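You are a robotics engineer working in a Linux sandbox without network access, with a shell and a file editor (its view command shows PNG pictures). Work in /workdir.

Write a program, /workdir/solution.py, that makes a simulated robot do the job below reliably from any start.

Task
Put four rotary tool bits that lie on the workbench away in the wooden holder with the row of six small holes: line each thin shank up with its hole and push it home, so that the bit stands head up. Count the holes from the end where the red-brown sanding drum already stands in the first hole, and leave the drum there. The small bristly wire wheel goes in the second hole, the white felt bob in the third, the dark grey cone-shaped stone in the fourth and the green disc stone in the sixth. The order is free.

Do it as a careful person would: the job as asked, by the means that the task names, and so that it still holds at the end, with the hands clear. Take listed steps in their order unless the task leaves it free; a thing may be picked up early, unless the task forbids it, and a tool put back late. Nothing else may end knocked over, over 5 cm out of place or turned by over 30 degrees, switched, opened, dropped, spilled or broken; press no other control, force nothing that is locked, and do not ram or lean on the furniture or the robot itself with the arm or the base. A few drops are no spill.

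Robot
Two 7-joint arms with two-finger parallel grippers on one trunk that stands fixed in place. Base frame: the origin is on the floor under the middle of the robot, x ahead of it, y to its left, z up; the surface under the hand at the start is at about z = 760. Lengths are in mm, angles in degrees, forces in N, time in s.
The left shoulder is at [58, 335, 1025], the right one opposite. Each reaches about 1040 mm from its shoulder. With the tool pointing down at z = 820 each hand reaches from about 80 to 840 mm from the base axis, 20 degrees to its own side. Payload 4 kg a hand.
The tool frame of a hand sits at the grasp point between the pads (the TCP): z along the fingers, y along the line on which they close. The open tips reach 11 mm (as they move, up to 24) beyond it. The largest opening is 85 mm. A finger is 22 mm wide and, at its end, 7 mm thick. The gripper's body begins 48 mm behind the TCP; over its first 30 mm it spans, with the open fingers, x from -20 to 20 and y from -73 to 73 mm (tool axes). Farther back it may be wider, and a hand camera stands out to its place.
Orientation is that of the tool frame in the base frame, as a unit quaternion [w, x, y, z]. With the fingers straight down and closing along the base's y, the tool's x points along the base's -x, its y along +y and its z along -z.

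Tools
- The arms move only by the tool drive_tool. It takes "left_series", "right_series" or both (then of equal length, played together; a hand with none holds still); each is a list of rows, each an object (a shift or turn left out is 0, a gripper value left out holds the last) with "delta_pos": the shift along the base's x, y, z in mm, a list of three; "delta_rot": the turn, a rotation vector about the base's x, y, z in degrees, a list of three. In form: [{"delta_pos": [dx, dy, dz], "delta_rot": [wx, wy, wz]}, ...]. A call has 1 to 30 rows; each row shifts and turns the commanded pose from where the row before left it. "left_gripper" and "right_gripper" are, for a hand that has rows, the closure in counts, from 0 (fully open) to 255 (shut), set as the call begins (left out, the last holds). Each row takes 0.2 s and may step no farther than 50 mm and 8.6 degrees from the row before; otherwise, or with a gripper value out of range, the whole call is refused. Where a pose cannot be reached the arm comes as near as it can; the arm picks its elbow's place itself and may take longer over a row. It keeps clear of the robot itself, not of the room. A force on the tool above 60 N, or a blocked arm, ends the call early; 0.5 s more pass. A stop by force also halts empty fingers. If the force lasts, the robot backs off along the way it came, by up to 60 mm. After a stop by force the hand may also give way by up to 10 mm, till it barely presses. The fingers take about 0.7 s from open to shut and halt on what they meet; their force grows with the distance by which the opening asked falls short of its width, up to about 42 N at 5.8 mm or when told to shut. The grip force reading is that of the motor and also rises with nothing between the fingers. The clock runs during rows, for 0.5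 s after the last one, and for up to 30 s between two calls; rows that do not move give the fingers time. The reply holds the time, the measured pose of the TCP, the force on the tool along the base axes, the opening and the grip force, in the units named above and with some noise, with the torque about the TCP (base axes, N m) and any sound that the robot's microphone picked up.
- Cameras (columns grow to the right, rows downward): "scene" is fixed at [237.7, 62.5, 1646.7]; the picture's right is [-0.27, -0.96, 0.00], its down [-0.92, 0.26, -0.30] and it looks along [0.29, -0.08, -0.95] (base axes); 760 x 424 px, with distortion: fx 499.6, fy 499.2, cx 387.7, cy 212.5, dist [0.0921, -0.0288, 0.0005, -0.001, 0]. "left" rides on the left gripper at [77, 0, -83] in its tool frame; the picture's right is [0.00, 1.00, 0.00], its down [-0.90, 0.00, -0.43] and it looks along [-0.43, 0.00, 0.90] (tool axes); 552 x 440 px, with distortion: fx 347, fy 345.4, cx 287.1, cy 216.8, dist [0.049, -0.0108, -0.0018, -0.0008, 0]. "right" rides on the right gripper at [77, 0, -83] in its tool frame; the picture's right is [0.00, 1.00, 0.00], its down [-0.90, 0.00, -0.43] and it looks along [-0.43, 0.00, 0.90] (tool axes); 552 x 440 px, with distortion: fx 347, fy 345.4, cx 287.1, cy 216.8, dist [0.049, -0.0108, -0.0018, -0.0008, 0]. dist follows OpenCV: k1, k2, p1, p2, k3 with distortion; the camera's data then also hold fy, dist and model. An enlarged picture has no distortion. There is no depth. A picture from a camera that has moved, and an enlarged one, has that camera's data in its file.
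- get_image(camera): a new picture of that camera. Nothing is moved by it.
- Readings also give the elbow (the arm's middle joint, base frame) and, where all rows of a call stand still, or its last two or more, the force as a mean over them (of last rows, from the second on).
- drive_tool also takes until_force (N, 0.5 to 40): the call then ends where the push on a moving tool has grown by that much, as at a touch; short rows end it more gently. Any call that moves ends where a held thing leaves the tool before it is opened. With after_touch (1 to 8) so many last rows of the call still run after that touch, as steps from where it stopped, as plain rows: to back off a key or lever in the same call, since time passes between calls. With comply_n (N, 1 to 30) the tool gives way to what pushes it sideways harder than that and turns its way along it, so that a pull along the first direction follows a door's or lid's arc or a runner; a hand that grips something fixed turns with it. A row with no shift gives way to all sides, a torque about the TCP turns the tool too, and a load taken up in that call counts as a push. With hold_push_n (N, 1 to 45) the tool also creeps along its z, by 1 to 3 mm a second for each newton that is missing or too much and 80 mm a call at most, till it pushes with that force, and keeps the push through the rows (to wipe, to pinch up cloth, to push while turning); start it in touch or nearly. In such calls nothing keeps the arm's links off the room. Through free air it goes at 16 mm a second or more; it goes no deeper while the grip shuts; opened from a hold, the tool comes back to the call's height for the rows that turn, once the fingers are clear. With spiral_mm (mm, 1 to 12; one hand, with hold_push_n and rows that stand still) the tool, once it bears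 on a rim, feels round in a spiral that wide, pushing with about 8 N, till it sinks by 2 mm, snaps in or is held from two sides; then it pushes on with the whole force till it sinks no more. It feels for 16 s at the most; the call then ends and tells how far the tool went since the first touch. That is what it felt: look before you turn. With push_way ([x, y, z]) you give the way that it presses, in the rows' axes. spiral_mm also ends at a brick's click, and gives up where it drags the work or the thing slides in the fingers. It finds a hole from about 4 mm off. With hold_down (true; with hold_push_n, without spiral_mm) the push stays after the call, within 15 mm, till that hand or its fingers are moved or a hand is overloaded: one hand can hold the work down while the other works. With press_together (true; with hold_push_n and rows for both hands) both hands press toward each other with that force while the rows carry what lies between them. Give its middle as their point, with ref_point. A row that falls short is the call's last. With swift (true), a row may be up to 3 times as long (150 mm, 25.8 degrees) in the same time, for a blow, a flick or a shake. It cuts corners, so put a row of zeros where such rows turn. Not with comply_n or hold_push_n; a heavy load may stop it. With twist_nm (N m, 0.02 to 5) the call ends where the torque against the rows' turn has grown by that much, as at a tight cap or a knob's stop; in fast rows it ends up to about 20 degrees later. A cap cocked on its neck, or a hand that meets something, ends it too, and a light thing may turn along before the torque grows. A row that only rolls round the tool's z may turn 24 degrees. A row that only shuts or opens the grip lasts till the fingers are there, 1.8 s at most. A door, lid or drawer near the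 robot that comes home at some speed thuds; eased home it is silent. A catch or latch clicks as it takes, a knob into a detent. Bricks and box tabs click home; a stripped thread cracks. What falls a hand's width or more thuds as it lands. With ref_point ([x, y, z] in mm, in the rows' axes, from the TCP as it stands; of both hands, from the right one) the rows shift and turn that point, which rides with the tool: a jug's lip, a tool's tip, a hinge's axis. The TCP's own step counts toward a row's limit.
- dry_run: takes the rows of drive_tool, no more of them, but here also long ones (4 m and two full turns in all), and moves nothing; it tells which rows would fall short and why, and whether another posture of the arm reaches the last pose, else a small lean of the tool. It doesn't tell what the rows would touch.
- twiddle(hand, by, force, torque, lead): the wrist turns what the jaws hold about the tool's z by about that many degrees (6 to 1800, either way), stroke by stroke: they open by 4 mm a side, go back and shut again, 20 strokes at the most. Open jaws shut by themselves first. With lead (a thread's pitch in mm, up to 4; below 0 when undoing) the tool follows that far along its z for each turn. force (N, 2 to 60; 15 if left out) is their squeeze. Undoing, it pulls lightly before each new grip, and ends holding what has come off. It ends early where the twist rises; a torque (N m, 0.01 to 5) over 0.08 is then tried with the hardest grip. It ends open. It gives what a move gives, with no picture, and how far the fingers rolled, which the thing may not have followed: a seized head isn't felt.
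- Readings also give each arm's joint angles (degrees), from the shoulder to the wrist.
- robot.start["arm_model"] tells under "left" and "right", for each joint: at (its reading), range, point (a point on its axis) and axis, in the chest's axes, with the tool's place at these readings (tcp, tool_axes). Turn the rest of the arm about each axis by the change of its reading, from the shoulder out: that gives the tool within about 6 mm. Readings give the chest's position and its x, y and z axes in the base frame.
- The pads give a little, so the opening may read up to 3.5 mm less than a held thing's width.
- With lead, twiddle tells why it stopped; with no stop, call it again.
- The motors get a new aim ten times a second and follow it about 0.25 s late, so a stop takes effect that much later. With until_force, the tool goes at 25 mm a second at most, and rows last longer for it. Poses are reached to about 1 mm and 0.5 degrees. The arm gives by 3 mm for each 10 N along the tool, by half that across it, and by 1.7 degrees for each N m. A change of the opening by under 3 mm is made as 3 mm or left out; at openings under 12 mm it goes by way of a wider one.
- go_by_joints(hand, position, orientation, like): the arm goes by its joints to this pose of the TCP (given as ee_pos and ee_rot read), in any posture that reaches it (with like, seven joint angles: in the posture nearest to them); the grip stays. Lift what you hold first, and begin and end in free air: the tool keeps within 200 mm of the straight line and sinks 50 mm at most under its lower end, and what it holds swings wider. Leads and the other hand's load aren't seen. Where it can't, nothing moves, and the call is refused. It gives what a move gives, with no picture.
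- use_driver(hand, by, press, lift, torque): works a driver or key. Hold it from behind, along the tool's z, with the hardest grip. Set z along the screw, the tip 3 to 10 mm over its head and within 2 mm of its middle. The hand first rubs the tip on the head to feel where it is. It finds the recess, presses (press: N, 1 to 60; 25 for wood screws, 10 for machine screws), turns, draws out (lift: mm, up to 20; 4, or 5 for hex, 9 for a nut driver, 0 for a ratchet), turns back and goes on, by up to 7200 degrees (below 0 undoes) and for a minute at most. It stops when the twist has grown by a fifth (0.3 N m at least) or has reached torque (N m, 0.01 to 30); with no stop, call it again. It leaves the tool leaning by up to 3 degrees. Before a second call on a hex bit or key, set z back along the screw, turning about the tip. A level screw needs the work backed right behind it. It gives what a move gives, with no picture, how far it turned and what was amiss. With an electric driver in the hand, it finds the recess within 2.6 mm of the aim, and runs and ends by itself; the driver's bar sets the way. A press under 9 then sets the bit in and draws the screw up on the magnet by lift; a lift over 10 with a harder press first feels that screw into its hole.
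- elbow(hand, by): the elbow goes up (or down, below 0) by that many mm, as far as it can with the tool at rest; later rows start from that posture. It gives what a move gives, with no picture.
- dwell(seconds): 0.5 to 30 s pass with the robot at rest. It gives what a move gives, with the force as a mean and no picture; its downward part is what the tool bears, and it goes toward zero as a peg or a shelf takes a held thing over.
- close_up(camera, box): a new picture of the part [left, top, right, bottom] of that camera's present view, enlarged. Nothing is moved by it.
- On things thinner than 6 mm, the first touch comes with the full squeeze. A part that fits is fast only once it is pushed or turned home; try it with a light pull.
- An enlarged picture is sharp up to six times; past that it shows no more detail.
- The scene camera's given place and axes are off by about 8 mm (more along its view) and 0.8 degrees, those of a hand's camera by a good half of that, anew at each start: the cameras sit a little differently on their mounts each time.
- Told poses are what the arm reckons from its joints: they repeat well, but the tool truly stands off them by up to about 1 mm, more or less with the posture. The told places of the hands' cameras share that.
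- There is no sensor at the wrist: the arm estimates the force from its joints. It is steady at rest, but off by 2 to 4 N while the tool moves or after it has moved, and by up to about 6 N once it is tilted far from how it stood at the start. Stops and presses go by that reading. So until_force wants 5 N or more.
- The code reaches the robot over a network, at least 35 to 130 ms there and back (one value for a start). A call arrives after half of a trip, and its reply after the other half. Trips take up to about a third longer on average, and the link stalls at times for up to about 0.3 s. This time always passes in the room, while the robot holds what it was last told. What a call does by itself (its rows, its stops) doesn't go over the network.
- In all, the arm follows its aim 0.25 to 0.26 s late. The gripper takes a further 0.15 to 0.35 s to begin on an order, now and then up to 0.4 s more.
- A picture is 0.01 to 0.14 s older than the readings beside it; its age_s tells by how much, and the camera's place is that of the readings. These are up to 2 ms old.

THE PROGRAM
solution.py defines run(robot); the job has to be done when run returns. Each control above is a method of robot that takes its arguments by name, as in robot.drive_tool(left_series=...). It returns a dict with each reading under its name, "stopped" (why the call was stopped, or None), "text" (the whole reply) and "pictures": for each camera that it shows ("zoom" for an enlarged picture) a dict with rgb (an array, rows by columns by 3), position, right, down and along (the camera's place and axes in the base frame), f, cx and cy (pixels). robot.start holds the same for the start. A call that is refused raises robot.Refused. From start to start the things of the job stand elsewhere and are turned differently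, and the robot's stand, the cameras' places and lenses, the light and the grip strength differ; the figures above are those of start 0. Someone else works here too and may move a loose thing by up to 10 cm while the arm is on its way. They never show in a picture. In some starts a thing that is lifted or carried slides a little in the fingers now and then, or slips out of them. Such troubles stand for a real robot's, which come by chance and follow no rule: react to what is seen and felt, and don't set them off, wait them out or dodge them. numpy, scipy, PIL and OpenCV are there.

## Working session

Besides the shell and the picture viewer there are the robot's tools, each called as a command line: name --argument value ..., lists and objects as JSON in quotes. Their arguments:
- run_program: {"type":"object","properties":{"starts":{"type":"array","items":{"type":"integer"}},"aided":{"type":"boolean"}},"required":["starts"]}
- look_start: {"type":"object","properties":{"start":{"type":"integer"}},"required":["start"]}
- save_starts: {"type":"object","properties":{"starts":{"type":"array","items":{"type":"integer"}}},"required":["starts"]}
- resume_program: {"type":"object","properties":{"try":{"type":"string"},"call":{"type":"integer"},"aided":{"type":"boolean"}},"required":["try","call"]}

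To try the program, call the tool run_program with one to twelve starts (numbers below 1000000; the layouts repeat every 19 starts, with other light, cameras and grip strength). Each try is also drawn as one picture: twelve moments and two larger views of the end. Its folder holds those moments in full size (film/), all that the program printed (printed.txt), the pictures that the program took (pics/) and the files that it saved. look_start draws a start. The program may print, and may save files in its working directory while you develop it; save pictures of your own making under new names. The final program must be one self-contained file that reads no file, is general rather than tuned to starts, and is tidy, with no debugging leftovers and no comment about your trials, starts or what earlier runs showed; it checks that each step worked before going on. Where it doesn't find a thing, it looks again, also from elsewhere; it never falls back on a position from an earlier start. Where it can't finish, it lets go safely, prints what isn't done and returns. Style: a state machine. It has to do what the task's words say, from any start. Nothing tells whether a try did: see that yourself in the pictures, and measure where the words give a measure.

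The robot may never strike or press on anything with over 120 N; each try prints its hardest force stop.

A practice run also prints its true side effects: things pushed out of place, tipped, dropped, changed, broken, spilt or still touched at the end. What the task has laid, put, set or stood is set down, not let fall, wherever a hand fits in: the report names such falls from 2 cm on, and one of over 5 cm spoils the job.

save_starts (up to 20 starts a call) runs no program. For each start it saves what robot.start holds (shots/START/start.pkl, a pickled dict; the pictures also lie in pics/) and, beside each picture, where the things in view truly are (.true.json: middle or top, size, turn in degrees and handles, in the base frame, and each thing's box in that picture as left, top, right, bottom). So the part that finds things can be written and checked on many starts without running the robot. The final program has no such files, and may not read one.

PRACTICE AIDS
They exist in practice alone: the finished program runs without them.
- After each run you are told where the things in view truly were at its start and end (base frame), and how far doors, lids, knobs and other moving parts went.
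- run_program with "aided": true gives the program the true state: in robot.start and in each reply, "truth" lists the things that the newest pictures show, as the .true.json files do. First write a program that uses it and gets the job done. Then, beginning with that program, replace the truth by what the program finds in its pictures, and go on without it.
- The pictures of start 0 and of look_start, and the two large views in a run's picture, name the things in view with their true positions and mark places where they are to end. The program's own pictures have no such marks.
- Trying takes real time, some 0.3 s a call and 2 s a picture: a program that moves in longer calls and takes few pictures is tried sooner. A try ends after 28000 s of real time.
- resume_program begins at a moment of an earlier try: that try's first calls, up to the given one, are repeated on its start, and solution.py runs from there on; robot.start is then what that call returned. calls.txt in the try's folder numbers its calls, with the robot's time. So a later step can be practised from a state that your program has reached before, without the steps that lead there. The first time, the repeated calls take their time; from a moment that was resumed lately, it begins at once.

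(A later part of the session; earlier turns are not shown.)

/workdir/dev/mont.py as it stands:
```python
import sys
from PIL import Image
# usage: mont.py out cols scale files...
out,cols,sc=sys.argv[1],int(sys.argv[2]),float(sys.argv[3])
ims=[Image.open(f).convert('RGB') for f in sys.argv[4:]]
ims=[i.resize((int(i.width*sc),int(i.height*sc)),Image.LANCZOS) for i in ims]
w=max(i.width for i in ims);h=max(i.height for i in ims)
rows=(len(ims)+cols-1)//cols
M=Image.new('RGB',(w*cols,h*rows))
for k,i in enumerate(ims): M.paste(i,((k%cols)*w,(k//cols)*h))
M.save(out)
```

View /workdir/my/a.png

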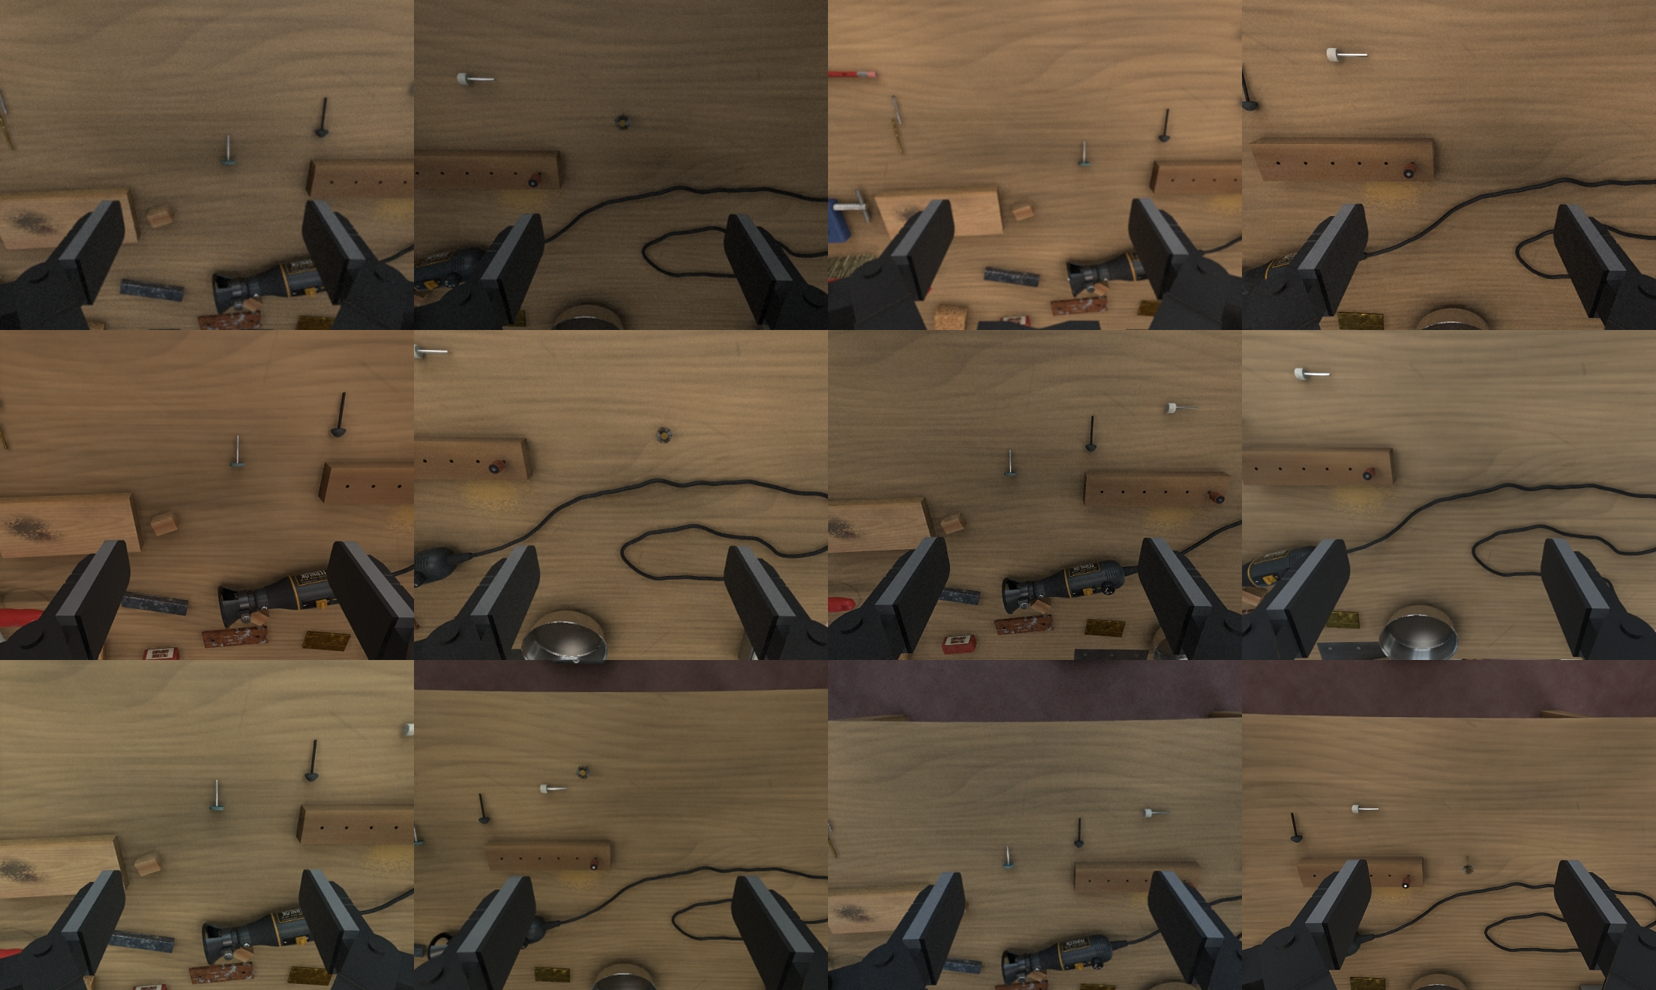

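```bash
cd /workdir; cat > dev/kin.py <<'E'
import numpy as np, pickle
from scipy.spatial.transform import Rotation as Rot
def load(s): return pickle.load(open(f'/workdir/shots/{s}/start.pkl','rb'))
def rotm(a,t):
    K=np.array([[0,-a[2],a[1]],[a[2],0,-a[0]],[-a[1],a[0],0]])
    return np.eye(3)+np.sin(t)*K+(1-np.cos(t))*K@K
class Arm:
    def __init__(s,st,h):
        m=st['arm_model'][h]
        s.at=np.radians(m['at']);s.rng=np.radians(m['range']);c=np.array(st['chest position'])
        s.pt=np.array(m['point'])+c;s.ax=np.array(m['axis']);s.ax/=np.linalg.norm(s.ax,axis=1)[:,None]
        s.tcp=np.array(m['tcp'])+c;s.R=np.array(m['tool_axes']).T
    def fk(s,q):
        R=np.eye(3);t=np.zeros(3);P=[];A=[]
        for i in range(7):
            P.append(R@s.pt[i]+t);A.append(R@s.ax[i])
            Ri=rotm(s.ax[i],q[i]-s.at[i]);t=t+R@(s.pt[i]-Ri@s.pt[i]);R=R@Ri
        return R@s.tcp+t,R@s.R,np.array(P),np.array(A)
if __name__=='__main__':
    np.set_printoptions(precision=2,suppress=True)
    st=load(0)
    for h in ['left','right']:
        a=Arm(st,h)
        p,R,P,A=a.fk(np.zeros(7));print(p,R,P,A,sep='\n')
        for s in [1,2,3]:
            s2=load(s);p,R,P,A=a.fk(np.radians(s2[h+'_joint angles']));print(p-s2[h+'_ee_pos'],P[3]-s2[h+'_elbow'])
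E
python3 dev/kin.py
```

```text
[  59.77  328.67 2069.56]
[[-1.  0. -0.]
 [-0. -1.  0.]
 [-0.  0.  1.]]
[[  59.9   330.    896.5 ]
 [  59.93  335.41 1024.9 ]
 [  59.87  341.75 1235.31]
 [  59.86  335.36 1445.65]
 [  59.86  329.04 1654.06]
 [  59.88  328.86 1760.06]
 [  59.86  328.66 1927.46]]
[[ 0.  0. -1.]
 [-0.  1.  0.]
 [-0.  0.  1.]
 [-0.  1. -0.]
 [-0.  0.  1.]
 [-0.  1. -0.]
 [-0.  0.  1.]]
[0.18 0.66 0.1 ] [-0.07  0.25 -0.06]
[0.3  0.18 0.16] [-0.31 -0.45  0.1 ]
[-0.32  0.2   0.21] [-0.77  0.12 -0.07]
[  59.85 -328.55 2069.53]
[[-1.  0.  0.]
 [-0. -1.  0.]
 [ 0.  0.  1.]]
[[  59.9  -330.    896.5 ]
 [  59.86 -335.39 1024.9 ]
 [  59.87 -341.72 1235.3 ]
 [  59.88 -335.41 1445.65]
 [  59.85 -329.02 1654.11]
 [  59.83 -328.82 1760.03]
 [  59.87 -328.6  1927.53]]
[[ 0.  0.  1.]
 [ 0.  1.  0.]
 [-0. -0. -1.]
 [ 0.  1.  0.]
 [ 0. -0. -1.]
 [-0.  1. -0.]
 [-0. -0. -1.]]
[ 0.26  0.22 -0.14] [ 0.01 -0.1   0.22]
[ 0.22 -0.33  0.46] [-0.2  -0.3   0.17]
[-0.06  0.46 -0.1 ] [ 0.1   0.47 -0.27]
```

```bash
cd /workdir; cat > /tmp/f.py <<'E'
import sys; sys.path.insert(0,'dev')
from kin import *
np.set_printoptions(precision=0,suppress=True,linewidth=200)
st=load(0)
Z=np.array([0,0,1.])
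def frame(z,x): return np.column_stack([x,np.cross(z,x),z])
def hd(a): return np.array([np.cos(np.radians(a)),np.sin(np.radians(a)),0])
def ik(a,p,R,q):
    q=q.copy()
    for it in range(60):
        pp,RR,P,A=a.fk(q)
        e=np.r_[(p-pp)/300,Rot.from_matrix(R@RR.T).as_rotvec()]
        if np.linalg.norm(e)<1e-3: return q
        J=np.vstack([np.cross(A,pp-P).T/300,A.T])
        dq=J.T@np.linalg.solve(J@J.T+1e-3*np.eye(6),e)
        dq*=min(1,0.4/np.abs(dq).max())
        q=q+dq
        for i in (0,2,4,6): q[i]=(q[i]+np.pi)%(2*np.pi)-np.pi
        q=np.clip(q,a.rng[:,0],a.rng[:,1])
    return None
rng=np.random.default_rng(0)
def best(a,p,R):
    b=None
    for k in range(12):
        q0=a.at+rng.normal(0,0.4,7)*(k>0); q0[4]+=rng.normal(0,1)*(k>3);q0[6]=rng.uniform(-3,3)
        q=ik(a,p,R,q0)
        if q is None: continue
        m=np.degrees(np.minimum(q-a.rng[:,0],a.rng[:,1]-q)).min()
        el=a.fk(q)[2][3]
        if el[2]<1050: continue
        if b is None or m>b[0]: b=(m,np.degrees(q),el)
    return b
for h in ['left','right']:
    a=Arm(st,h)
    for P in [(540,148,815),(540,-80,815),(640,148,815),(640,-80,815)]:
        for al in [25,40]:
            out=[]
            for H in range(-120,121,20):
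                c,s=np.cos(np.radians(al)),np.sin(np.radians(al))
                b=best(a,np.array(P,float),frame(c*hd(H)-s*Z,s*hd(H)+c*Z))
                out.append('%d:%s'%(H,'--' if b is None else '%2d'%b[0]))
            print(h,P,al,' '.join(out))
    for P,D in [((620,-220,785),180),((620,-120,785),180),((520,-220,785),180),((580,0,785),180),((580,-100,785),180),((520,100,785),90),((520,0,785),90),((420,100,785),90)]:
        out=[]
        for t in [0,10,20,30]:
            c,s=np.cos(np.radians(t)),np.sin(np.radians(t))
            b=best(a,np.array(P,float),frame(-c*Z+s*hd(D),-(c*hd(D)+s*Z)))
            out.append('%d:%s'%(t,'--' if b is None else '%2d %s'%(b[0],b[1])))
        print(h,P,D,' '.join(out))
E
python3 /tmp/f.py
```

```text
left (540, 148, 815) 25 -120:35 -100:50 -80:40 -60:21 -40: 7 -20: 1 0: 8 20:22 40:41 60:46 80:18 100: 1 120:--
left (540, 148, 815) 40 -120:45 -100:55 -80:38 -60:23 -40:11 -20: 7 0:12 20:24 40:39 60:55 80:43 100:14 120: 0
left (540, -80, 815) 25 -120:46 -100:57 -80:42 -60:27 -40:22 -20:28 0:42 20:48 40:42 60:-- 80:-- 100:-- 120:--
left (540, -80, 815) 40 -120:54 -100:61 -80:45 -60:33 -40:29 -20:33 0:44 20:53 40:45 60:21 80:-- 100:-- 120:--
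left (640, 148, 815) 25 -120:-- -100:45 -80:49 -60:40 -40:25 -20:16 0:22 20:34 40:49 60:41 80:18 100:-- 120:--
left (640, 148, 815) 40 -120:24 -100:52 -80:59 -60:42 -40:30 -20:24 0:28 20:38 40:53 60:57 80:27 100:-- 120:--
left (640, -80, 815) 25 -120:-- -100:50 -80:48 -60:45 -40:38 -20:40 0:52 20:45 40:35 60:-- 80:-- 100:-- 120:--
left (640, -80, 815) 40 -120:14 -100:55 -80:56 -60:51 -40:45 -20:47 0:57 20:60 40:39 60:-- 80:-- 100:-- 120:--
left (620, -220, 785) 180 0:-- 10:-- 20:-- 30:--
left (620, -120, 785) 180 0:20 [ 42.  75.  19.  23. -19.  84. -35.] 10:-- 20:-- 30:--
left (520, -220, 785) 180 0:22 [ 56.  75.  31.  24. 150. -84. 137.] 10:-- 20:-- 30:--
left (580, 0, 785) 180 0:58 [ 30.  56.  -4.  66.   4.  58. -35.] 10:42 [ 27.  63.  -8.  51.   2.  75. -32.] 20:22 [ 26.  73.  -9.  31.  -1.  94. -30.] 30:--
left (580, -100, 785) 180 0:44 [ 49.  66.  29.  47. -28.  72. -27.] 10:22 [ 42.  75.  30.  25. -34.  92. -30.] 20:-- 30:--
left (520, 100, 785) 90 0:54 [ -2.  58. -53.  90.  52.  59.  24.] 10:59 [ 23.  49. -14.  85.  24.  55.  41.] 20:50 [ 27.  54. -17.  78.  32.  66.  34.] 30:44 [41. 58.  3. 71. 22. 72. 40.]
left (520, 0, 785) 90 0:65 [34. 50. -3. 79.  3. 51. 52.] 10:55 [43. 54.  7. 71.  2. 61. 50.] 20:41 [40. 60. -8. 61. 22. 75. 36.] 30:28 [ 43.  67. -10.  49.  29.  88.  34.]
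left (420, 100, 785) 90 0:36 [ -7.  63. -70. 108.  67.  65.  -1.] 10:43 [  3.  60. -62. 102.  62.  70.   1.] 20:49 [ 22.  51. -35.  96.  44.  65.  12.] 30:45 [ 81.  69.  68.  91. -36.  72.  81.]
right (540, 148, 815) 25 -120:-- -100:-- -80:-- -60:-- -40:25 -20:43 0:38 20:37 40:31 60:34 80:46 100:47 120:44
right (540, 148, 815) 40 -120:-- -100:-- -80:-- -60:-- -40:34 -20:62 0:56 20:44 40:38 60:41 80:51 100:60 120:50
right (540, -80, 815) 25 -120:-- -100:-- -80:14 -60:41 -40:51 -20:33 0:16 20: 7 40: 9 60:20 80:38 100:50 120:41
right (540, -80, 815) 40 -120:-- -100: 6 -80:28 -60:54 -40:48 -20:33 0:20 20:13 40:14 60:23 80:38 100:55 120:49
right (640, 148, 815) 25 -120:-- -100:-- -80:-- -60:-- -40:-- -20:49 0:53 20:48 40:45 60:51 80:55 100:48 120:--
right (640, 148, 815) 40 -120:-- -100:-- -80:-- -60:-- -40:-- -20:49 0:64 20:57 40:53 60:58 80:64 100:47 120:--
right (640, -80, 815) 25 -120:-- -100:-- -80:-- -60:37 -40:32 -20:42 0:29 20:22 40:26 60:39 80:50 100:48 120:--
right (640, -80, 815) 40 -120:-- -100:-- -80:14 -60:45 -40:47 -20:48 0:33 20:29 40:32 60:43 80:59 100:54 120:28
right (620, -220, 785) 180 0:65 [14. 51.  5. 78. -5. 51. -8.] 10:47 [  2.  59. -18.  63.  14.  70. -19.] 20:29 [  6.  67. -10.  46.   5.  87. -13.] 30: 6 [  7.  79. -10.  20.   5. 110. -11.]
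right (620, -120, 785) 180 0:61 [ 20.  54.  -2.  71.   2.  55. -21.] 10:44 [ 17.  61.  -3.  56.  -0.  73. -19.] 20:24 [ 15.  71.  -9.  36.   2.  93. -20.] 30:--
right (520, -220, 785) 180 0:46 [-24.  67. -73.  99.  69.  71. -68.] 10:56 [ -9.  53. -37.  88.  30.  60. -36.] 20:47 [  5.  54. -12.  77.   5.  70. -16.] 30:32 [  7.  61.  -8.  64.   1.  85. -12.]
right (580, 0, 785) 180 0:58 [ 29.  56.  -6.  66.   6.  58. -36.] 10:39 [ 37.  63.  20.  52. -23.  77. -19.] 20:22 [ 25.  73. -10.  30.  -0.  94. -30.] 30:--
right (580, -100, 785) 180 0:65 [ 18.  51. -10.  78.  10.  51. -31.] 10:49 [ 18.  57.  -8.  65.   3.  67. -24.] 20:32 [ 15.  66. -14.  49.   5.  85. -24.] 30:12 [ 17.  76.  -7.  28.  -3. 104. -21.]
right (520, 100, 785) 90 0:38 [  40.   58.   -7.   61.    7.   61. -137.] 10:64 [  48.   54.   18.   73.  -29.   52. -110.] 20:54 [   5.   72.  -68.   79. -118.  -54.   15.] 30:58 [  15.   55.  -28.   87.   -8.   26. -112.]
right (520, 0, 785) 90 0:56 [  41.   50.   10.   79.  -10.   51. -118.] 10:54 [  25.   48.  -11.   86.   -1.   41. -121.] 20:53 [  11.   50.  -24.   92.    0.   32. -116.] 30:48 [  -2.   55.  -37.   96.    4.   25. -112.]
right (420, 100, 785) 90 0:33 [-112.  -55. -141.   80.  -37.   58. -111.] 10:54 [  63.   48.   28.   91.  -41.   45. -105.] 20:46 [ 48.  44.  10.  99. -45.  31. -94.] 30:40 [  18.   49.  -30.  104.  -10.   12. -115.]
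```

```bash
cd /workdir; cat > dev/lib.py <<'E'
import numpy as np, pickle, time
from scipy.spatial.transform import Rotation as Rot
np.set_printoptions(precision=2,suppress=True,linewidth=200)
Z=np.array([0,0,1.])
def Rq(q): return Rot.from_quat([q[1],q[2],q[3],q[0]]).as_matrix()
def qR(R):
    q=Rot.from_matrix(R).as_quat(); return [q[3],q[0],q[1],q[2]]
def frame(z,x): return np.column_stack([x,np.cross(z,x),z])
def hd(a): return np.array([np.cos(np.radians(a)),np.sin(np.radians(a)),0])
def cs(a): return np.cos(np.radians(a)),np.sin(np.radians(a))
def level(H,al):
    c,s=cs(al); return frame(c*hd(H)-s*Z,s*hd(H)+c*Z)
def lean(D,t):
    c,s=cs(t); return frame(-c*Z+s*hd(D),-(c*hd(D)+s*Z))
class B:
    def __init__(s,robot):
        s.r=robot; s.cur=dict(robot.start); s.pics={}
    def pose(s,h): return np.array(s.cur[h+'_ee_pos']),Rq(s.cur[h+'_ee_rot'])
    def upd(s,r): s.cur.update(r); return r
    def show(s,h,tag=''):
        c=s.cur; print(tag,h,c['time'],c[h+'_ee_pos'],c[h+'_ee_rot'],'F',c[h+'_contact_force'],'gap',c[h+'_finger_gap'],c[h+'_finger_force'],c['stopped'],np.round(c[h+'_joint angles']))
    def move(s,h,p,R=None,step=30,grip=None,quiet=False,**kw):
        p0,R0=s.pose(h)
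        if R is None: R=R0
        d=np.array(p)-p0; w=Rot.from_matrix(R@R0.T).as_rotvec(degrees=True)
        n=int(min(30,max(1,np.ceil(max(np.linalg.norm(d)/step,np.linalg.norm(w)/8)))))
        rows=[dict(delta_pos=list(d/n),delta_rot=list(w/n))]*n
        if grip is not None: kw[h+'_gripper']=grip
        r=s.upd(s.r.drive_tool(**{h+'_series':rows},**kw))
        p1,R1=s.pose(h)
        if not quiet: s.show(h,'move err %s %.2f'%(p1-p,np.degrees(Rot.from_matrix(R1@R.T).magnitude())))
        return r
    def rows(s,h,rows,**kw):
        return s.upd(s.r.drive_tool(**{h+'_series':rows},**kw))
    def grip(s,h,g):
        r=s.rows(h,[{'delta_pos':[0,0,0]}],**{h+'_gripper':g}); s.show(h,'grip %d'%g); return r
    def joints(s,h,p,R,like=None):
        kw={} if like is None else dict(like=list(like))
        r=s.upd(s.r.go_by_joints(hand=h,position=list(map(float,p)),orientation=qR(R),**kw)); s.show(h,'joints'); return r
    def zoom(s,name,h,P,half):
        r=s.r.get_image(camera=h); c=r['pictures'][h]
        v=np.array(P)-c['position']
        u=c['cx']+c['f']*(v@c['right'])/(v@c['along']);w=c['cy']+c['f']*(v@c['down'])/(v@c['along'])
        z=s.r.close_up(camera=h,box=[int(u-half),int(w-half*0.8),int(u+half),int(w+half*0.8)])
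        s.pics[name]=(c,z['pictures']['zoom'],{k:v for k,v in s.cur.items() if k!='pictures'},r.get('truth'))
        return r
    def truth(s,r=None):
        r=r or s.r.get_image(camera='scene')
        return {t['name']:t for t in r['truth']}
    def save(s): pickle.dump(s.pics,open('pics.pkl','wb'))
E
cat > solution.py <<'E'
import sys; sys.path.insert(0,'/workdir/dev')
from lib import *
def run(robot):
    b=B(robot); T=b.truth(robot.start)
    h='right'
    R=level(90,0)
    b.move(h,[500,-100,950],lean(180,0) if False else None)
    p=np.array([500,-100,950.])
    for i in range(3): b.rows(h,[{'delta_pos':[0,0,0]}]); b.show(h,'zero')
    for i in range(3): b.move(h,p)
    for ax in range(3):
      for d in [.2,.2,.2,.2,-.2,-.2,-.2,-.2,.5,-.5,1,-1]:
        v=[0,0,0];v[ax]=d
        b.rows(h,[{'delta_pos':v}]); b.show(h,'step %s'%v)
    for g in [60,120,160,180,200,215,230,245,255,200,160]:
        b.grip(h,g)
    b.joints('left',[500,20,935],level(-90,0))
    b.zoom('side','left',p,276)
    b.grip('left',0)
    b.zoom('side2','left',p+[0,0,-10],90)
    b.grip(h,255)
    b.zoom('side3','left',p+[0,0,-10],90)
    b.move('left',[500,150,1000],level(-90,-25))
    b.zoom('side4','left',p+[0,0,100],276)
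    b.joints(h,[500,-100,950],lean(90,0))
    b.zoom('side5','left',p+[0,0,100],276)
    b.grip(h,170)
    b.zoom('side6','left',p+[0,0,40],120)
    b.save()
E
```

```text
(no output)
```

run_program --starts '[0]' --aided true

```text
start 0: the program crashed; ended at 50 s after 57 calls; force stops 0; side effects: none; picture: runs/004_start0/film.png
truly, at the start (base frame, mm): wire brush wheel middle [463.0, 25.0, 779.0], turned -126.0 degrees; bit holder second hole top [640.0, 148.0, 765.0], turned -90.0 degrees; felt polishing bob middle [520.0, 120.0, 766.0], turned 0.0 degrees; bit holder third hole top [640.0, 116.0, 765.0], turned -90.0 degrees; cone grinding stone middle [555.0, 0.0, 765.0], turned -90.0 degrees; bit holder fourth hole top [640.0, 84.0, 765.0], turned -90.0 degrees; disc grinding stone middle [598.0, -120.0, 766.0], turned -90.0 degrees; bit holder sixth hole top [640.0, 20.0, 765.0], turned -90.0 degrees; sanding drum middle [640.0, 180.0, 786.0], turned -90.0 degrees; bit holder middle [640.0, 100.0, 771.0], turned -90.0 degrees; engraving burr middle [529.0, -400.0, 762.0], turned -90.0 degrees; wood scrap middle [705.0, -220.0, 769.0], turned -70.0 degrees; drill bit middle [571.0, -410.0, 761.0], turned -90.0 degrees; pine offcut middle [710.0, -360.0, 769.0], turned -87.0 degrees; pencil middle [480.0, -500.0, 764.0], turned -90.0 degrees; depth guide thumb screw middle [839.0, -102.0, 819.0], turned to 0.0 degrees (shut 0.0, open 180.0)
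truly, at the end (base frame, mm): wire brush wheel middle [463.0, 25.0, 779.0], turned -126.0 degrees; bit holder second hole top [640.0, 148.0, 765.0], turned -90.0 degrees; felt polishing bob middle [520.0, 120.0, 766.0], turned 0.0 degrees; bit holder third hole top [640.0, 116.0, 765.0], turned -90.0 degrees; cone grinding stone middle [555.0, 0.0, 765.0], turned -90.0 degrees; bit holder fourth hole top [640.0, 84.0, 765.0], turned -90.0 degrees; disc grinding stone middle [598.0, -120.0, 766.0], turned -90.0 degrees; bit holder sixth hole top [640.0, 20.0, 765.0], turned -90.0 degrees; bit holder middle [640.0, 100.0, 771.0], turned -90.0 degrees; sanding drum middle [640.0, 180.0, 786.0], turned -90.0 degrees; wood scrap middle [705.0, -220.0, 769.0], turned -70.0 degrees; rotary tool speed dial middle [804.0, 39.0, 816.0], turned to 120.0 degrees (shut 0.0, open 180.0); rotary tool power switch middle [812.0, 6.0, 815.0], slid to 0.0 (shut 0.0, open 13.0); rotary tool middle [813.0, 3.0, 786.0], turned -166.0 degrees; engraving burr middle [529.0, -400.0, 762.0], turned -90.0 degrees; depth guide thumb screw middle [839.0, -102.0, 819.0], turned to 0.0 degrees (shut 0.0, open 180.0)
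truly, parts that move: depth guide thumb screw turns from 0 (shut) to 180 (open) degrees: 0 at the start, 0 to 0 on the way, 0 at the end; rotary tool power switch slides from 0 (shut) to 13 (open) mm: 0 at the start, 0 to 0 on the way, 0 at the end; rotary tool speed dial turns from 0 (shut) to 180 (open) degrees: 120 at the start, 120 to 120 on the way, 120 at the end; shaft lock button slides from 0 (shut) to 3 (open) mm: -0 at the start, -0 to -0 on the way, -0 at the end
01, 1.0, 0.0] F [-0.6, 0.5, 0.0] gap 85.3 0.1 None [ -2.  40. -53.  83.  33.  72. 126.]
grip 60 right 34.9 [499.6, -99.8, 949.1] [0.001, 0.001, 1.0, 0.0] F [-0.7, 0.7, 0.3] gap 65.3 0.1 None [ -2.  40. -53.  83.  33.  72. 126.]
grip 120 right 36.1 [499.6, -99.8, 949.1] [0.001, 0.001, 1.0, 0.0] F [-0.8, 0.5, 0.3] gap 45.2 0.2 None [ -2.  40. -53.  83.  33.  72. 126.]
grip 160 right 37.2 [499.6, -99.8, 949.1] [0.001, 0.001, 1.0, 0.0] F [-0.7, 0.6, 0.2] gap 32.0 0.1 None [ -2.  40. -53.  83.  33.  72. 126.]
grip 180 right 38.4 [499.6, -99.8, 949.1] [0.001, 0.001, 1.0, 0.0] F [-0.7, 0.5, 0.2] gap 25.2 0.1 None [ -2.  40. -53.  83.  33.  72. 126.]
grip 200 right 39.4 [499.6, -99.8, 949.1] [0.001, 0.001, 1.0, 0.0] F [-0.6, 0.6, 0.2] gap 18.0 0.1 None [ -2.  40. -53.  83.  33.  72. 126.]
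grip 215 right 40.5 [499.6, -99.8, 949.1] [0.001, 0.001, 1.0, 0.0] F [-0.7, 0.4, 0.2] gap 13.3 0.2 None [ -2.  40. -53.  83.  33.  72. 126.]
grip 230 right 41.5 [499.6, -99.8, 949.1] [0.001, 0.001, 1.0, 0.0] F [-0.8, 0.5, 0.2] gap 8.5 0.1 None [ -2.  40. -53.  83.  33.  72. 126.]
grip 245 right 43.0 [499.6, -99.8, 949.1] [0.001, 0.001, 1.0, 0.0] F [-0.7, 0.6, 0.2] gap 3.1 0.2 None [ -2.  40. -53.  83.  33.  72. 126.]
grip 255 right 44.3 [499.6, -99.8, 949.1] [0.001, 0.001, 1.0, 0.0] F [-0.7, 0.6, 0.2] gap 0.0 33.5 None [ -2.  40. -53.  83.  33.  72. 126.]
grip 200 right 45.6 [499.6, -99.8, 949.1] [0.001, 0.001, 1.0, 0.0] F [-0.7, 0.5, 0.1] gap 18.0 0.1 None [ -2.  40. -53.  83.  33.  72. 126.]
grip 160 right 46.8 [499.6, -99.8, 949.1] [0.001, 0.001, 1.0, 0.0] F [-0.7, 0.5, 0.3] gap 32.0 0.0 None [ -2.  40. -53.  83.  33.  72. 126.]
joints left 50.3 [500.3, 20.6, 934.9] [0.5, 0.5, -0.5, 0.5] F [-4.4, -0.5, -6.3] gap 85.3 0.0 None [-39.  88. -68. 105. -36.  31. 134.]
Traceback (most recent call last):
  File "solution.py", line 18, in run
    b.zoom('side','left',p,276)
    ~~~~~~^^^^^^^^^^^^^^^^^^^^^
  File "/workdir/dev/lib.py", line 44, in zoom
    z=s.r.close_up(camera=h,box=[int(u-half),int(w-half*0.8),int(u+half),int(w+half*0.8)])
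Refused: -56 is not a number from 0 to 440
```

```bash
cd /workdir; cut -c1-150 runs/004_start0/printed.txt | head -46; python3 - <<'E'
import re
s=open('dev/lib.py').read()
s=s.replace("box=[int(u-half),int(w-half*0.8),int(u+half),int(w+half*0.8)]","box=[int(max(0,u-half)),int(max(0,w-half*0.8)),int(min(552,u+half)),int(min(440,w+half*0.8))]")
open('dev/lib.py','w').write(s)
s=open('solution.py').read()
s=re.sub(r"    for i in range\(3\): b.rows.*?(    b.joints\('left')",r"    b.grip(h,160)\n\1",s,flags=re.S)
open('solution.py','w').write(s)
E
```

```text
move err [-0.3  0.7 -0.3] 0.16 right 1.8 [499.7, -99.3, 949.7] [0.0, 0.001, 1.0, -0.001] F [0.3, 0.5, 0.8] gap 85.3 0.0 None [ -2.  40. -53.  83.  33.
zero right 2.5 [499.8, -99.8, 950.2] [0.001, 0.001, 1.0, 0.0] F [0.0, 0.2, 0.8] gap 85.3 0.1 None [ -2.  40. -53.  83.  33.  73. 126.]
zero right 3.3 [499.8, -99.8, 950.2] [0.001, 0.001, 1.0, 0.0] F [0.0, 0.3, 0.9] gap 85.3 0.1 None [ -2.  40. -53.  83.  33.  73. 126.]
zero right 4.1 [499.8, -99.8, 950.2] [0.001, 0.001, 1.0, 0.0] F [-0.1, 0.2, 0.7] gap 85.3 0.0 None [ -2.  40. -53.  83.  33.  73. 126.]
move err [ 0.8 -0.1  0.3] 0.00 right 4.8 [500.8, -100.1, 950.3] [0.001, 0.001, 1.0, 0.0] F [-0.5, 0.2, 0.8] gap 85.3 0.0 None [ -2.  40. -53.  83.  33
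move err [-0.3  0.1  0.2] 0.00 right 5.6 [499.7, -99.9, 950.2] [0.001, 0.001, 1.0, 0.0] F [-0.2, 0.2, 0.4] gap 85.3 0.1 None [ -2.  40. -53.  83.  33.
move err [-0.3  0.1  0.1] 0.00 right 6.3 [499.7, -99.9, 950.1] [0.001, 0.001, 1.0, 0.0] F [-0.2, 0.2, 0.4] gap 85.3 0.0 None [ -2.  40. -53.  83.  33.
step [0.2, 0, 0] right 7.1 [499.7, -99.9, 950.0] [0.001, 0.001, 1.0, 0.0] F [-0.2, 0.1, 0.5] gap 85.3 0.1 None [ -2.  40. -53.  83.  33.  73. 126.]
step [0.2, 0, 0] right 7.9 [500.8, -100.2, 949.1] [0.001, 0.001, 1.0, 0.0] F [-0.8, 0.2, 0.6] gap 85.3 0.0 None [ -2.  40. -53.  83.  33.  72. 126.]
step [0.2, 0, 0] right 8.6 [500.7, -100.2, 949.2] [0.001, 0.001, 1.0, 0.0] F [-0.8, 0.3, 0.5] gap 85.3 0.0 None [ -2.  40. -53.  83.  33.  72. 126.]
step [0.2, 0, 0] right 9.4 [500.7, -100.2, 949.2] [0.001, 0.001, 1.0, 0.0] F [-0.7, 0.2, 0.5] gap 85.3 0.0 None [ -2.  40. -53.  83.  33.  72. 126.]
step [-0.2, 0, 0] right 10.2 [500.7, -100.2, 949.2] [0.001, 0.001, 1.0, 0.0] F [-0.8, 0.2, 0.5] gap 85.3 0.0 None [ -2.  40. -53.  83.  33.  72. 126.]
step [-0.2, 0, 0] right 10.9 [500.7, -100.2, 949.2] [0.001, 0.001, 1.0, 0.0] F [-0.8, 0.2, 0.6] gap 85.3 0.0 None [ -2.  40. -53.  83.  33.  72. 126.]
step [-0.2, 0, 0] right 11.7 [500.7, -100.2, 949.2] [0.001, 0.001, 1.0, 0.0] F [-0.8, 0.1, 0.6] gap 85.3 0.1 None [ -2.  40. -53.  83.  33.  72. 126.]
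step [-0.2, 0, 0] right 12.4 [499.4, -99.7, 949.1] [0.001, 0.001, 1.0, 0.0] F [-0.6, 0.4, 0.5] gap 85.3 0.1 None [ -2.  40. -53.  83.  33.  72. 126.]
step [0.5, 0, 0] right 13.2 [500.7, -100.1, 949.3] [0.001, 0.001, 1.0, 0.0] F [-0.4, 0.4, 0.5] gap 85.3 0.0 None [ -2.  40. -53.  83.  33.  73. 126.]
step [-0.5, 0, 0] right 14.0 [500.6, -100.1, 949.2] [0.001, 0.001, 1.0, 0.0] F [-0.4, 0.3, 0.6] gap 85.3 0.1 None [ -2.  40. -53.  83.  33.  72. 126.]
step [1, 0, 0] right 14.7 [500.6, -100.1, 949.2] [0.001, 0.001, 1.0, 0.0] F [-0.3, 0.2, 0.6] gap 85.3 0.0 None [ -2.  40. -53.  83.  33.  72. 126.]
step [-1, 0, 0] right 15.5 [500.6, -100.1, 949.2] [0.001, 0.001, 1.0, 0.0] F [-0.3, 0.4, 0.6] gap 85.3 0.1 None [ -2.  40. -53.  83.  33.  72. 126.]
step [0, 0.2, 0] right 16.2 [499.6, -100.0, 949.0] [0.001, 0.001, 1.0, 0.0] F [-0.7, 0.7, 0.7] gap 85.3 0.1 None [ -2.  40. -53.  83.  33.  72. 126.]
step [0, 0.2, 0] right 17.0 [499.7, -100.0, 949.1] [0.001, 0.001, 1.0, 0.0] F [-0.7, 0.5, 0.5] gap 85.3 0.0 None [ -2.  40. -53.  83.  33.  72. 126.]
step [0, 0.2, 0] right 17.8 [499.7, -100.0, 949.0] [0.001, 0.001, 1.0, 0.0] F [-0.9, 0.6, 0.6] gap 85.3 0.0 None [ -2.  40. -53.  83.  33.  72. 126.]
step [0, 0.2, 0] right 18.5 [500.0, -98.6, 949.1] [0.001, 0.001, 1.0, 0.0] F [-0.9, -0.1, 0.2] gap 85.3 0.1 None [ -2.  40. -53.  83.  33.  73. 126.]
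step [0, -0.2, 0] right 19.3 [499.9, -98.7, 949.0] [0.001, 0.001, 1.0, 0.0] F [-1.0, -0.2, 0.1] gap 85.3 0.1 None [ -2.  40. -53.  83.  33.  72. 126.]
step [0, -0.2, 0] right 20.1 [499.5, -99.9, 948.9] [0.001, 0.001, 1.0, 0.0] F [-0.7, 0.1, 0.3] gap 85.3 0.1 None [ -2.  40. -53.  83.  33.  72. 126.]
step [0, -0.2, 0] right 20.8 [499.5, -99.8, 949.1] [0.001, 0.001, 1.0, 0.0] F [-0.9, 0.3, 0.1] gap 85.3 0.1 None [ -2.  40. -53.  83.  33.  72. 126.]
step [0, -0.2, 0] right 21.6 [499.5, -99.8, 949.0] [0.001, 0.001, 1.0, 0.0] F [-0.8, 0.4, 0.1] gap 85.3 0.0 None [ -2.  40. -53.  83.  33.  72. 126.]
step [0, 0.5, 0] right 22.3 [499.5, -99.8, 949.0] [0.001, 0.001, 1.0, 0.0] F [-0.7, 0.2, 0.1] gap 85.3 0.0 None [ -2.  40. -53.  83.  33.  72. 126.]
step [0, -0.5, 0] right 23.1 [499.5, -99.8, 949.0] [0.001, 0.001, 1.0, 0.0] F [-0.9, 0.2, 0.1] gap 85.3 0.1 None [ -2.  40. -53.  83.  33.  72. 126.]
step [0, 1, 0] right 23.9 [500.2, -98.9, 949.4] [0.001, 0.001, 1.0, 0.0] F [-1.0, 0.0, 0.2] gap 85.3 0.0 None [ -2.  40. -53.  83.  33.  73. 126.]
step [0, -1, 0] right 24.6 [499.7, -99.9, 948.9] [0.001, 0.001, 1.0, 0.0] F [-1.3, 0.4, 0.4] gap 85.3 0.1 None [ -2.  40. -53.  83.  33.  72. 126.]
step [0, 0, 0.2] right 25.4 [499.8, -99.8, 949.1] [0.001, 0.001, 1.0, 0.0] F [-1.4, 0.4, 0.3] gap 85.3 0.2 None [ -2.  40. -53.  83.  33.  72. 126.]
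step [0, 0, 0.2] right 26.1 [499.7, -99.8, 950.4] [0.001, 0.001, 1.0, 0.0] F [-1.4, 0.4, 0.0] gap 85.3 0.1 None [ -2.  40. -53.  83.  33.  73. 126.]
step [0, 0, 0.2] right 26.9 [499.7, -99.8, 950.4] [0.001, 0.001, 1.0, 0.0] F [-1.3, 0.5, 0.1] gap 85.3 0.0 None [ -2.  40. -53.  83.  33.  73. 126.]
step [0, 0, 0.2] right 27.7 [499.7, -99.8, 950.4] [0.001, 0.001, 1.0, 0.0] F [-1.2, 0.4, 0.1] gap 85.3 0.1 None [ -2.  40. -53.  83.  33.  73. 126.]
step [0, 0, -0.2] right 28.4 [499.7, -99.8, 950.4] [0.001, 0.001, 1.0, 0.0] F [-1.4, 0.6, 0.3] gap 85.3 0.0 None [ -2.  40. -53.  83.  33.  73. 126.]
step [0, 0, -0.2] right 29.2 [499.7, -99.8, 950.4] [0.001, 0.001, 1.0, 0.0] F [-1.3, 0.3, 0.2] gap 85.3 0.1 None [ -2.  40. -53.  83.  33.  73. 126.]
step [0, 0, -0.2] right 29.9 [499.7, -99.8, 950.4] [0.001, 0.001, 1.0, 0.0] F [-1.4, 0.3, 0.1] gap 85.3 0.1 None [ -2.  40. -53.  83.  33.  73. 126.]
step [0, 0, -0.2] right 30.7 [499.6, -99.8, 949.1] [0.001, 0.001, 1.0, 0.0] F [-1.4, 0.2, 0.8] gap 85.3 0.0 None [ -2.  40. -53.  83.  33.  72. 126.]
step [0, 0, 0.5] right 31.5 [499.5, -99.8, 950.0] [0.001, 0.001, 1.0, 0.0] F [-1.1, 0.6, 0.5] gap 85.3 0.1 None [ -2.  40. -53.  83.  33.  73. 126.]
step [0, 0, -0.5] right 32.2 [499.6, -99.8, 949.6] [0.001, 0.001, 1.0, 0.0] F [-1.0, 0.6, 0.6] gap 85.3 0.1 None [ -2.  40. -53.  83.  33.  72. 126.]
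step [0, 0, 1] right 33.0 [499.6, -99.9, 950.1] [0.001, 0.001, 1.0, 0.0] F [-0.8, 0.1, 0.5] gap 85.3 0.0 None [ -2.  40. -53.  83.  32.  73. 126.]
step [0, 0, -1] right 33.8 [499.6, -99.8, 949.2] [0.001, 0.001, 1.0, 0.0] F [-0.6, 0.5, 0.0] gap 85.3 0.1 None [ -2.  40. -53.  83.  33.  72. 126.]
grip 60 right 34.9 [499.6, -99.8, 949.1] [0.001, 0.001, 1.0, 0.0] F [-0.7, 0.7, 0.3] gap 65.3 0.1 None [ -2.  40. -53.  83.  33.  72. 126.]
grip 120 right 36.1 [499.6, -99.8, 949.1] [0.001, 0.001, 1.0, 0.0] F [-0.8, 0.5, 0.3] gap 45.2 0.2 None [ -2.  40. -53.  83.  33.  72. 126.]
grip 160 right 37.2 [499.6, -99.8, 949.1] [0.001, 0.001, 1.0, 0.0] F [-0.7, 0.6, 0.2] gap 32.0 0.1 None [ -2.  40. -53.  83.  33.  72. 126.]
```

run_program --starts '[0]' --aided true

```text
start 0: the program ran to its end; ended at 25 s after 20 calls; force stops 0; side effects: none; picture: runs/005_start0/film.png
truly, at the start (base frame, mm): wire brush wheel middle [463.0, 25.0, 779.0], turned -126.0 degrees; bit holder second hole top [640.0, 148.0, 765.0], turned -90.0 degrees; felt polishing bob middle [520.0, 120.0, 766.0], turned 0.0 degrees; bit holder third hole top [640.0, 116.0, 765.0], turned -90.0 degrees; cone grinding stone middle [555.0, 0.0, 765.0], turned -90.0 degrees; bit holder fourth hole top [640.0, 84.0, 765.0], turned -90.0 degrees; disc grinding stone middle [598.0, -120.0, 766.0], turned -90.0 degrees; bit holder sixth hole top [640.0, 20.0, 765.0], turned -90.0 degrees; sanding drum middle [640.0, 180.0, 786.0], turned -90.0 degrees; bit holder middle [640.0, 100.0, 771.0], turned -90.0 degrees; engraving burr middle [529.0, -400.0, 762.0], turned -90.0 degrees; wood scrap middle [705.0, -220.0, 769.0], turned -70.0 degrees; drill bit middle [571.0, -410.0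, 761.0], turned -90.0 degrees; pine offcut middle [710.0, -360.0, 769.0], turned -87.0 degrees; pencil middle [480.0, -500.0, 764.0], turned -90.0 degrees; depth guide thumb screw middle [839.0, -102.0, 819.0], turned to 0.0 degrees (shut 0.0, open 180.0)
truly, at the end (base frame, mm): wire brush wheel middle [463.0, 25.0, 779.0], turned -126.0 degrees; bit holder second hole top [640.0, 148.0, 765.0], turned -90.0 degrees; felt polishing bob middle [520.0, 120.0, 766.0], turned 0.0 degrees; bit holder third hole top [640.0, 116.0, 765.0], turned -90.0 degrees; cone grinding stone middle [555.0, 0.0, 765.0], turned -90.0 degrees; bit holder fourth hole top [640.0, 84.0, 765.0], turned -90.0 degrees; disc grinding stone middle [598.0, -120.0, 766.0], turned -90.0 degrees; bit holder sixth hole top [640.0, 20.0, 765.0], turned -90.0 degrees; bit holder middle [640.0, 100.0, 771.0], turned -90.0 degrees; wood scrap middle [705.0, -220.0, 769.0], turned -70.0 degrees; engraving burr middle [529.0, -400.0, 762.0], turned -90.0 degrees; rotary tool power switch middle [812.0, 6.0, 815.0], slid to 0.0 (shut 0.0, open 13.0); rotary tool speed dial middle [804.0, 39.0, 816.0], turned to 120.0 degrees (shut 0.0, open 180.0); depth guide thumb screw middle [839.0, -102.0, 819.0], turned to 0.0 degrees (shut 0.0, open 180.0); rotary tool middle [813.0, 3.0, 786.0], turned -166.0 degrees; drill bit middle [571.0, -410.0, 761.0], turned -90.0 degrees
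truly, parts that move: depth guide thumb screw turns from 0 (shut) to 180 (open) degrees: 0 at the start, 0 to 0 on the way, 0 at the end; rotary tool power switch slides from 0 (shut) to 13 (open) mm: 0 at the start, 0 to 0 on the way, 0 at the end; rotary tool speed dial turns from 0 (shut) to 180 (open) degrees: 120 at the start, 120 to 120 on the way, 120 at the end; shaft lock button slides from 0 (shut) to 3 (open) mm: -0 at the start, -0 to -0 on the way, -0 at the end
move err [-0.3  0.7 -0.3] 0.16 right 1.8 [499.7, -99.3, 949.7] [0.0, 0.001, 1.0, -0.001] F [0.3, 0.5, 0.8] gap 85.3 0.0 None [ -2.  40. -53.  83.  33.  73. 126.]
grip 160 right 3.1 [500.1, -99.8, 950.1] [0.001, 0.001, 1.0, 0.0] F [0.1, 0.0, 0.8] gap 31.6 0.1 None [ -2.  40. -53.  83.  33.  73. 126.]
joints left 6.7 [500.1, 20.0, 935.3] [-0.5, -0.5, 0.5, -0.5] F [-2.9, 0.6, -6.4] gap 85.3 0.1 None [-39.  88. -68. 105. -36.  31. 135.]
grip 0 left 7.7 [500.0, 19.9, 935.3] [-0.5, -0.5, 0.5, -0.5] F [-2.9, 0.6, -6.5] gap 85.3 0.0 None [-39.  88. -68. 105. -36.  31. 135.]
grip 255 right 9.2 [500.1, -99.8, 950.0] [0.001, 0.001, 1.0, 0.0] F [-0.3, 0.0, 1.0] gap 0.0 33.7 None [ -2.  40. -53.  83.  33.  73. 126.]
move err [-0.3  0.3  0.2] 0.24 left 11.0 [499.7, 150.3, 1000.2] [0.597, 0.381, -0.381, 0.595] F [-3.2, -0.7, -7.6] gap 85.3 0.1 None [-52. 100. -70.  99. -33.  57. 134.]
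joints right 23.5 [500.0, -100.5, 950.5] [-0.001, 0.707, -0.707, -0.001] F [-0.7, 0.4, 0.0] gap 0.0 33.3 None [  43.   31.   25.   85.  -14.   67. -106.]
grip 170 right 24.8 [500.0, -100.6, 950.6] [-0.001, 0.707, -0.707, -0.001] F [-0.7, 0.5, -0.1] gap 27.9 0.0 None [  43.   31.   25.   85.  -14.   67. -106.]
```

```bash
cd /workdir; python3 dev/mont.py my/a.png 3 1 runs/005_start0/pics/*zoom*.png
```

```text
(no output)
```

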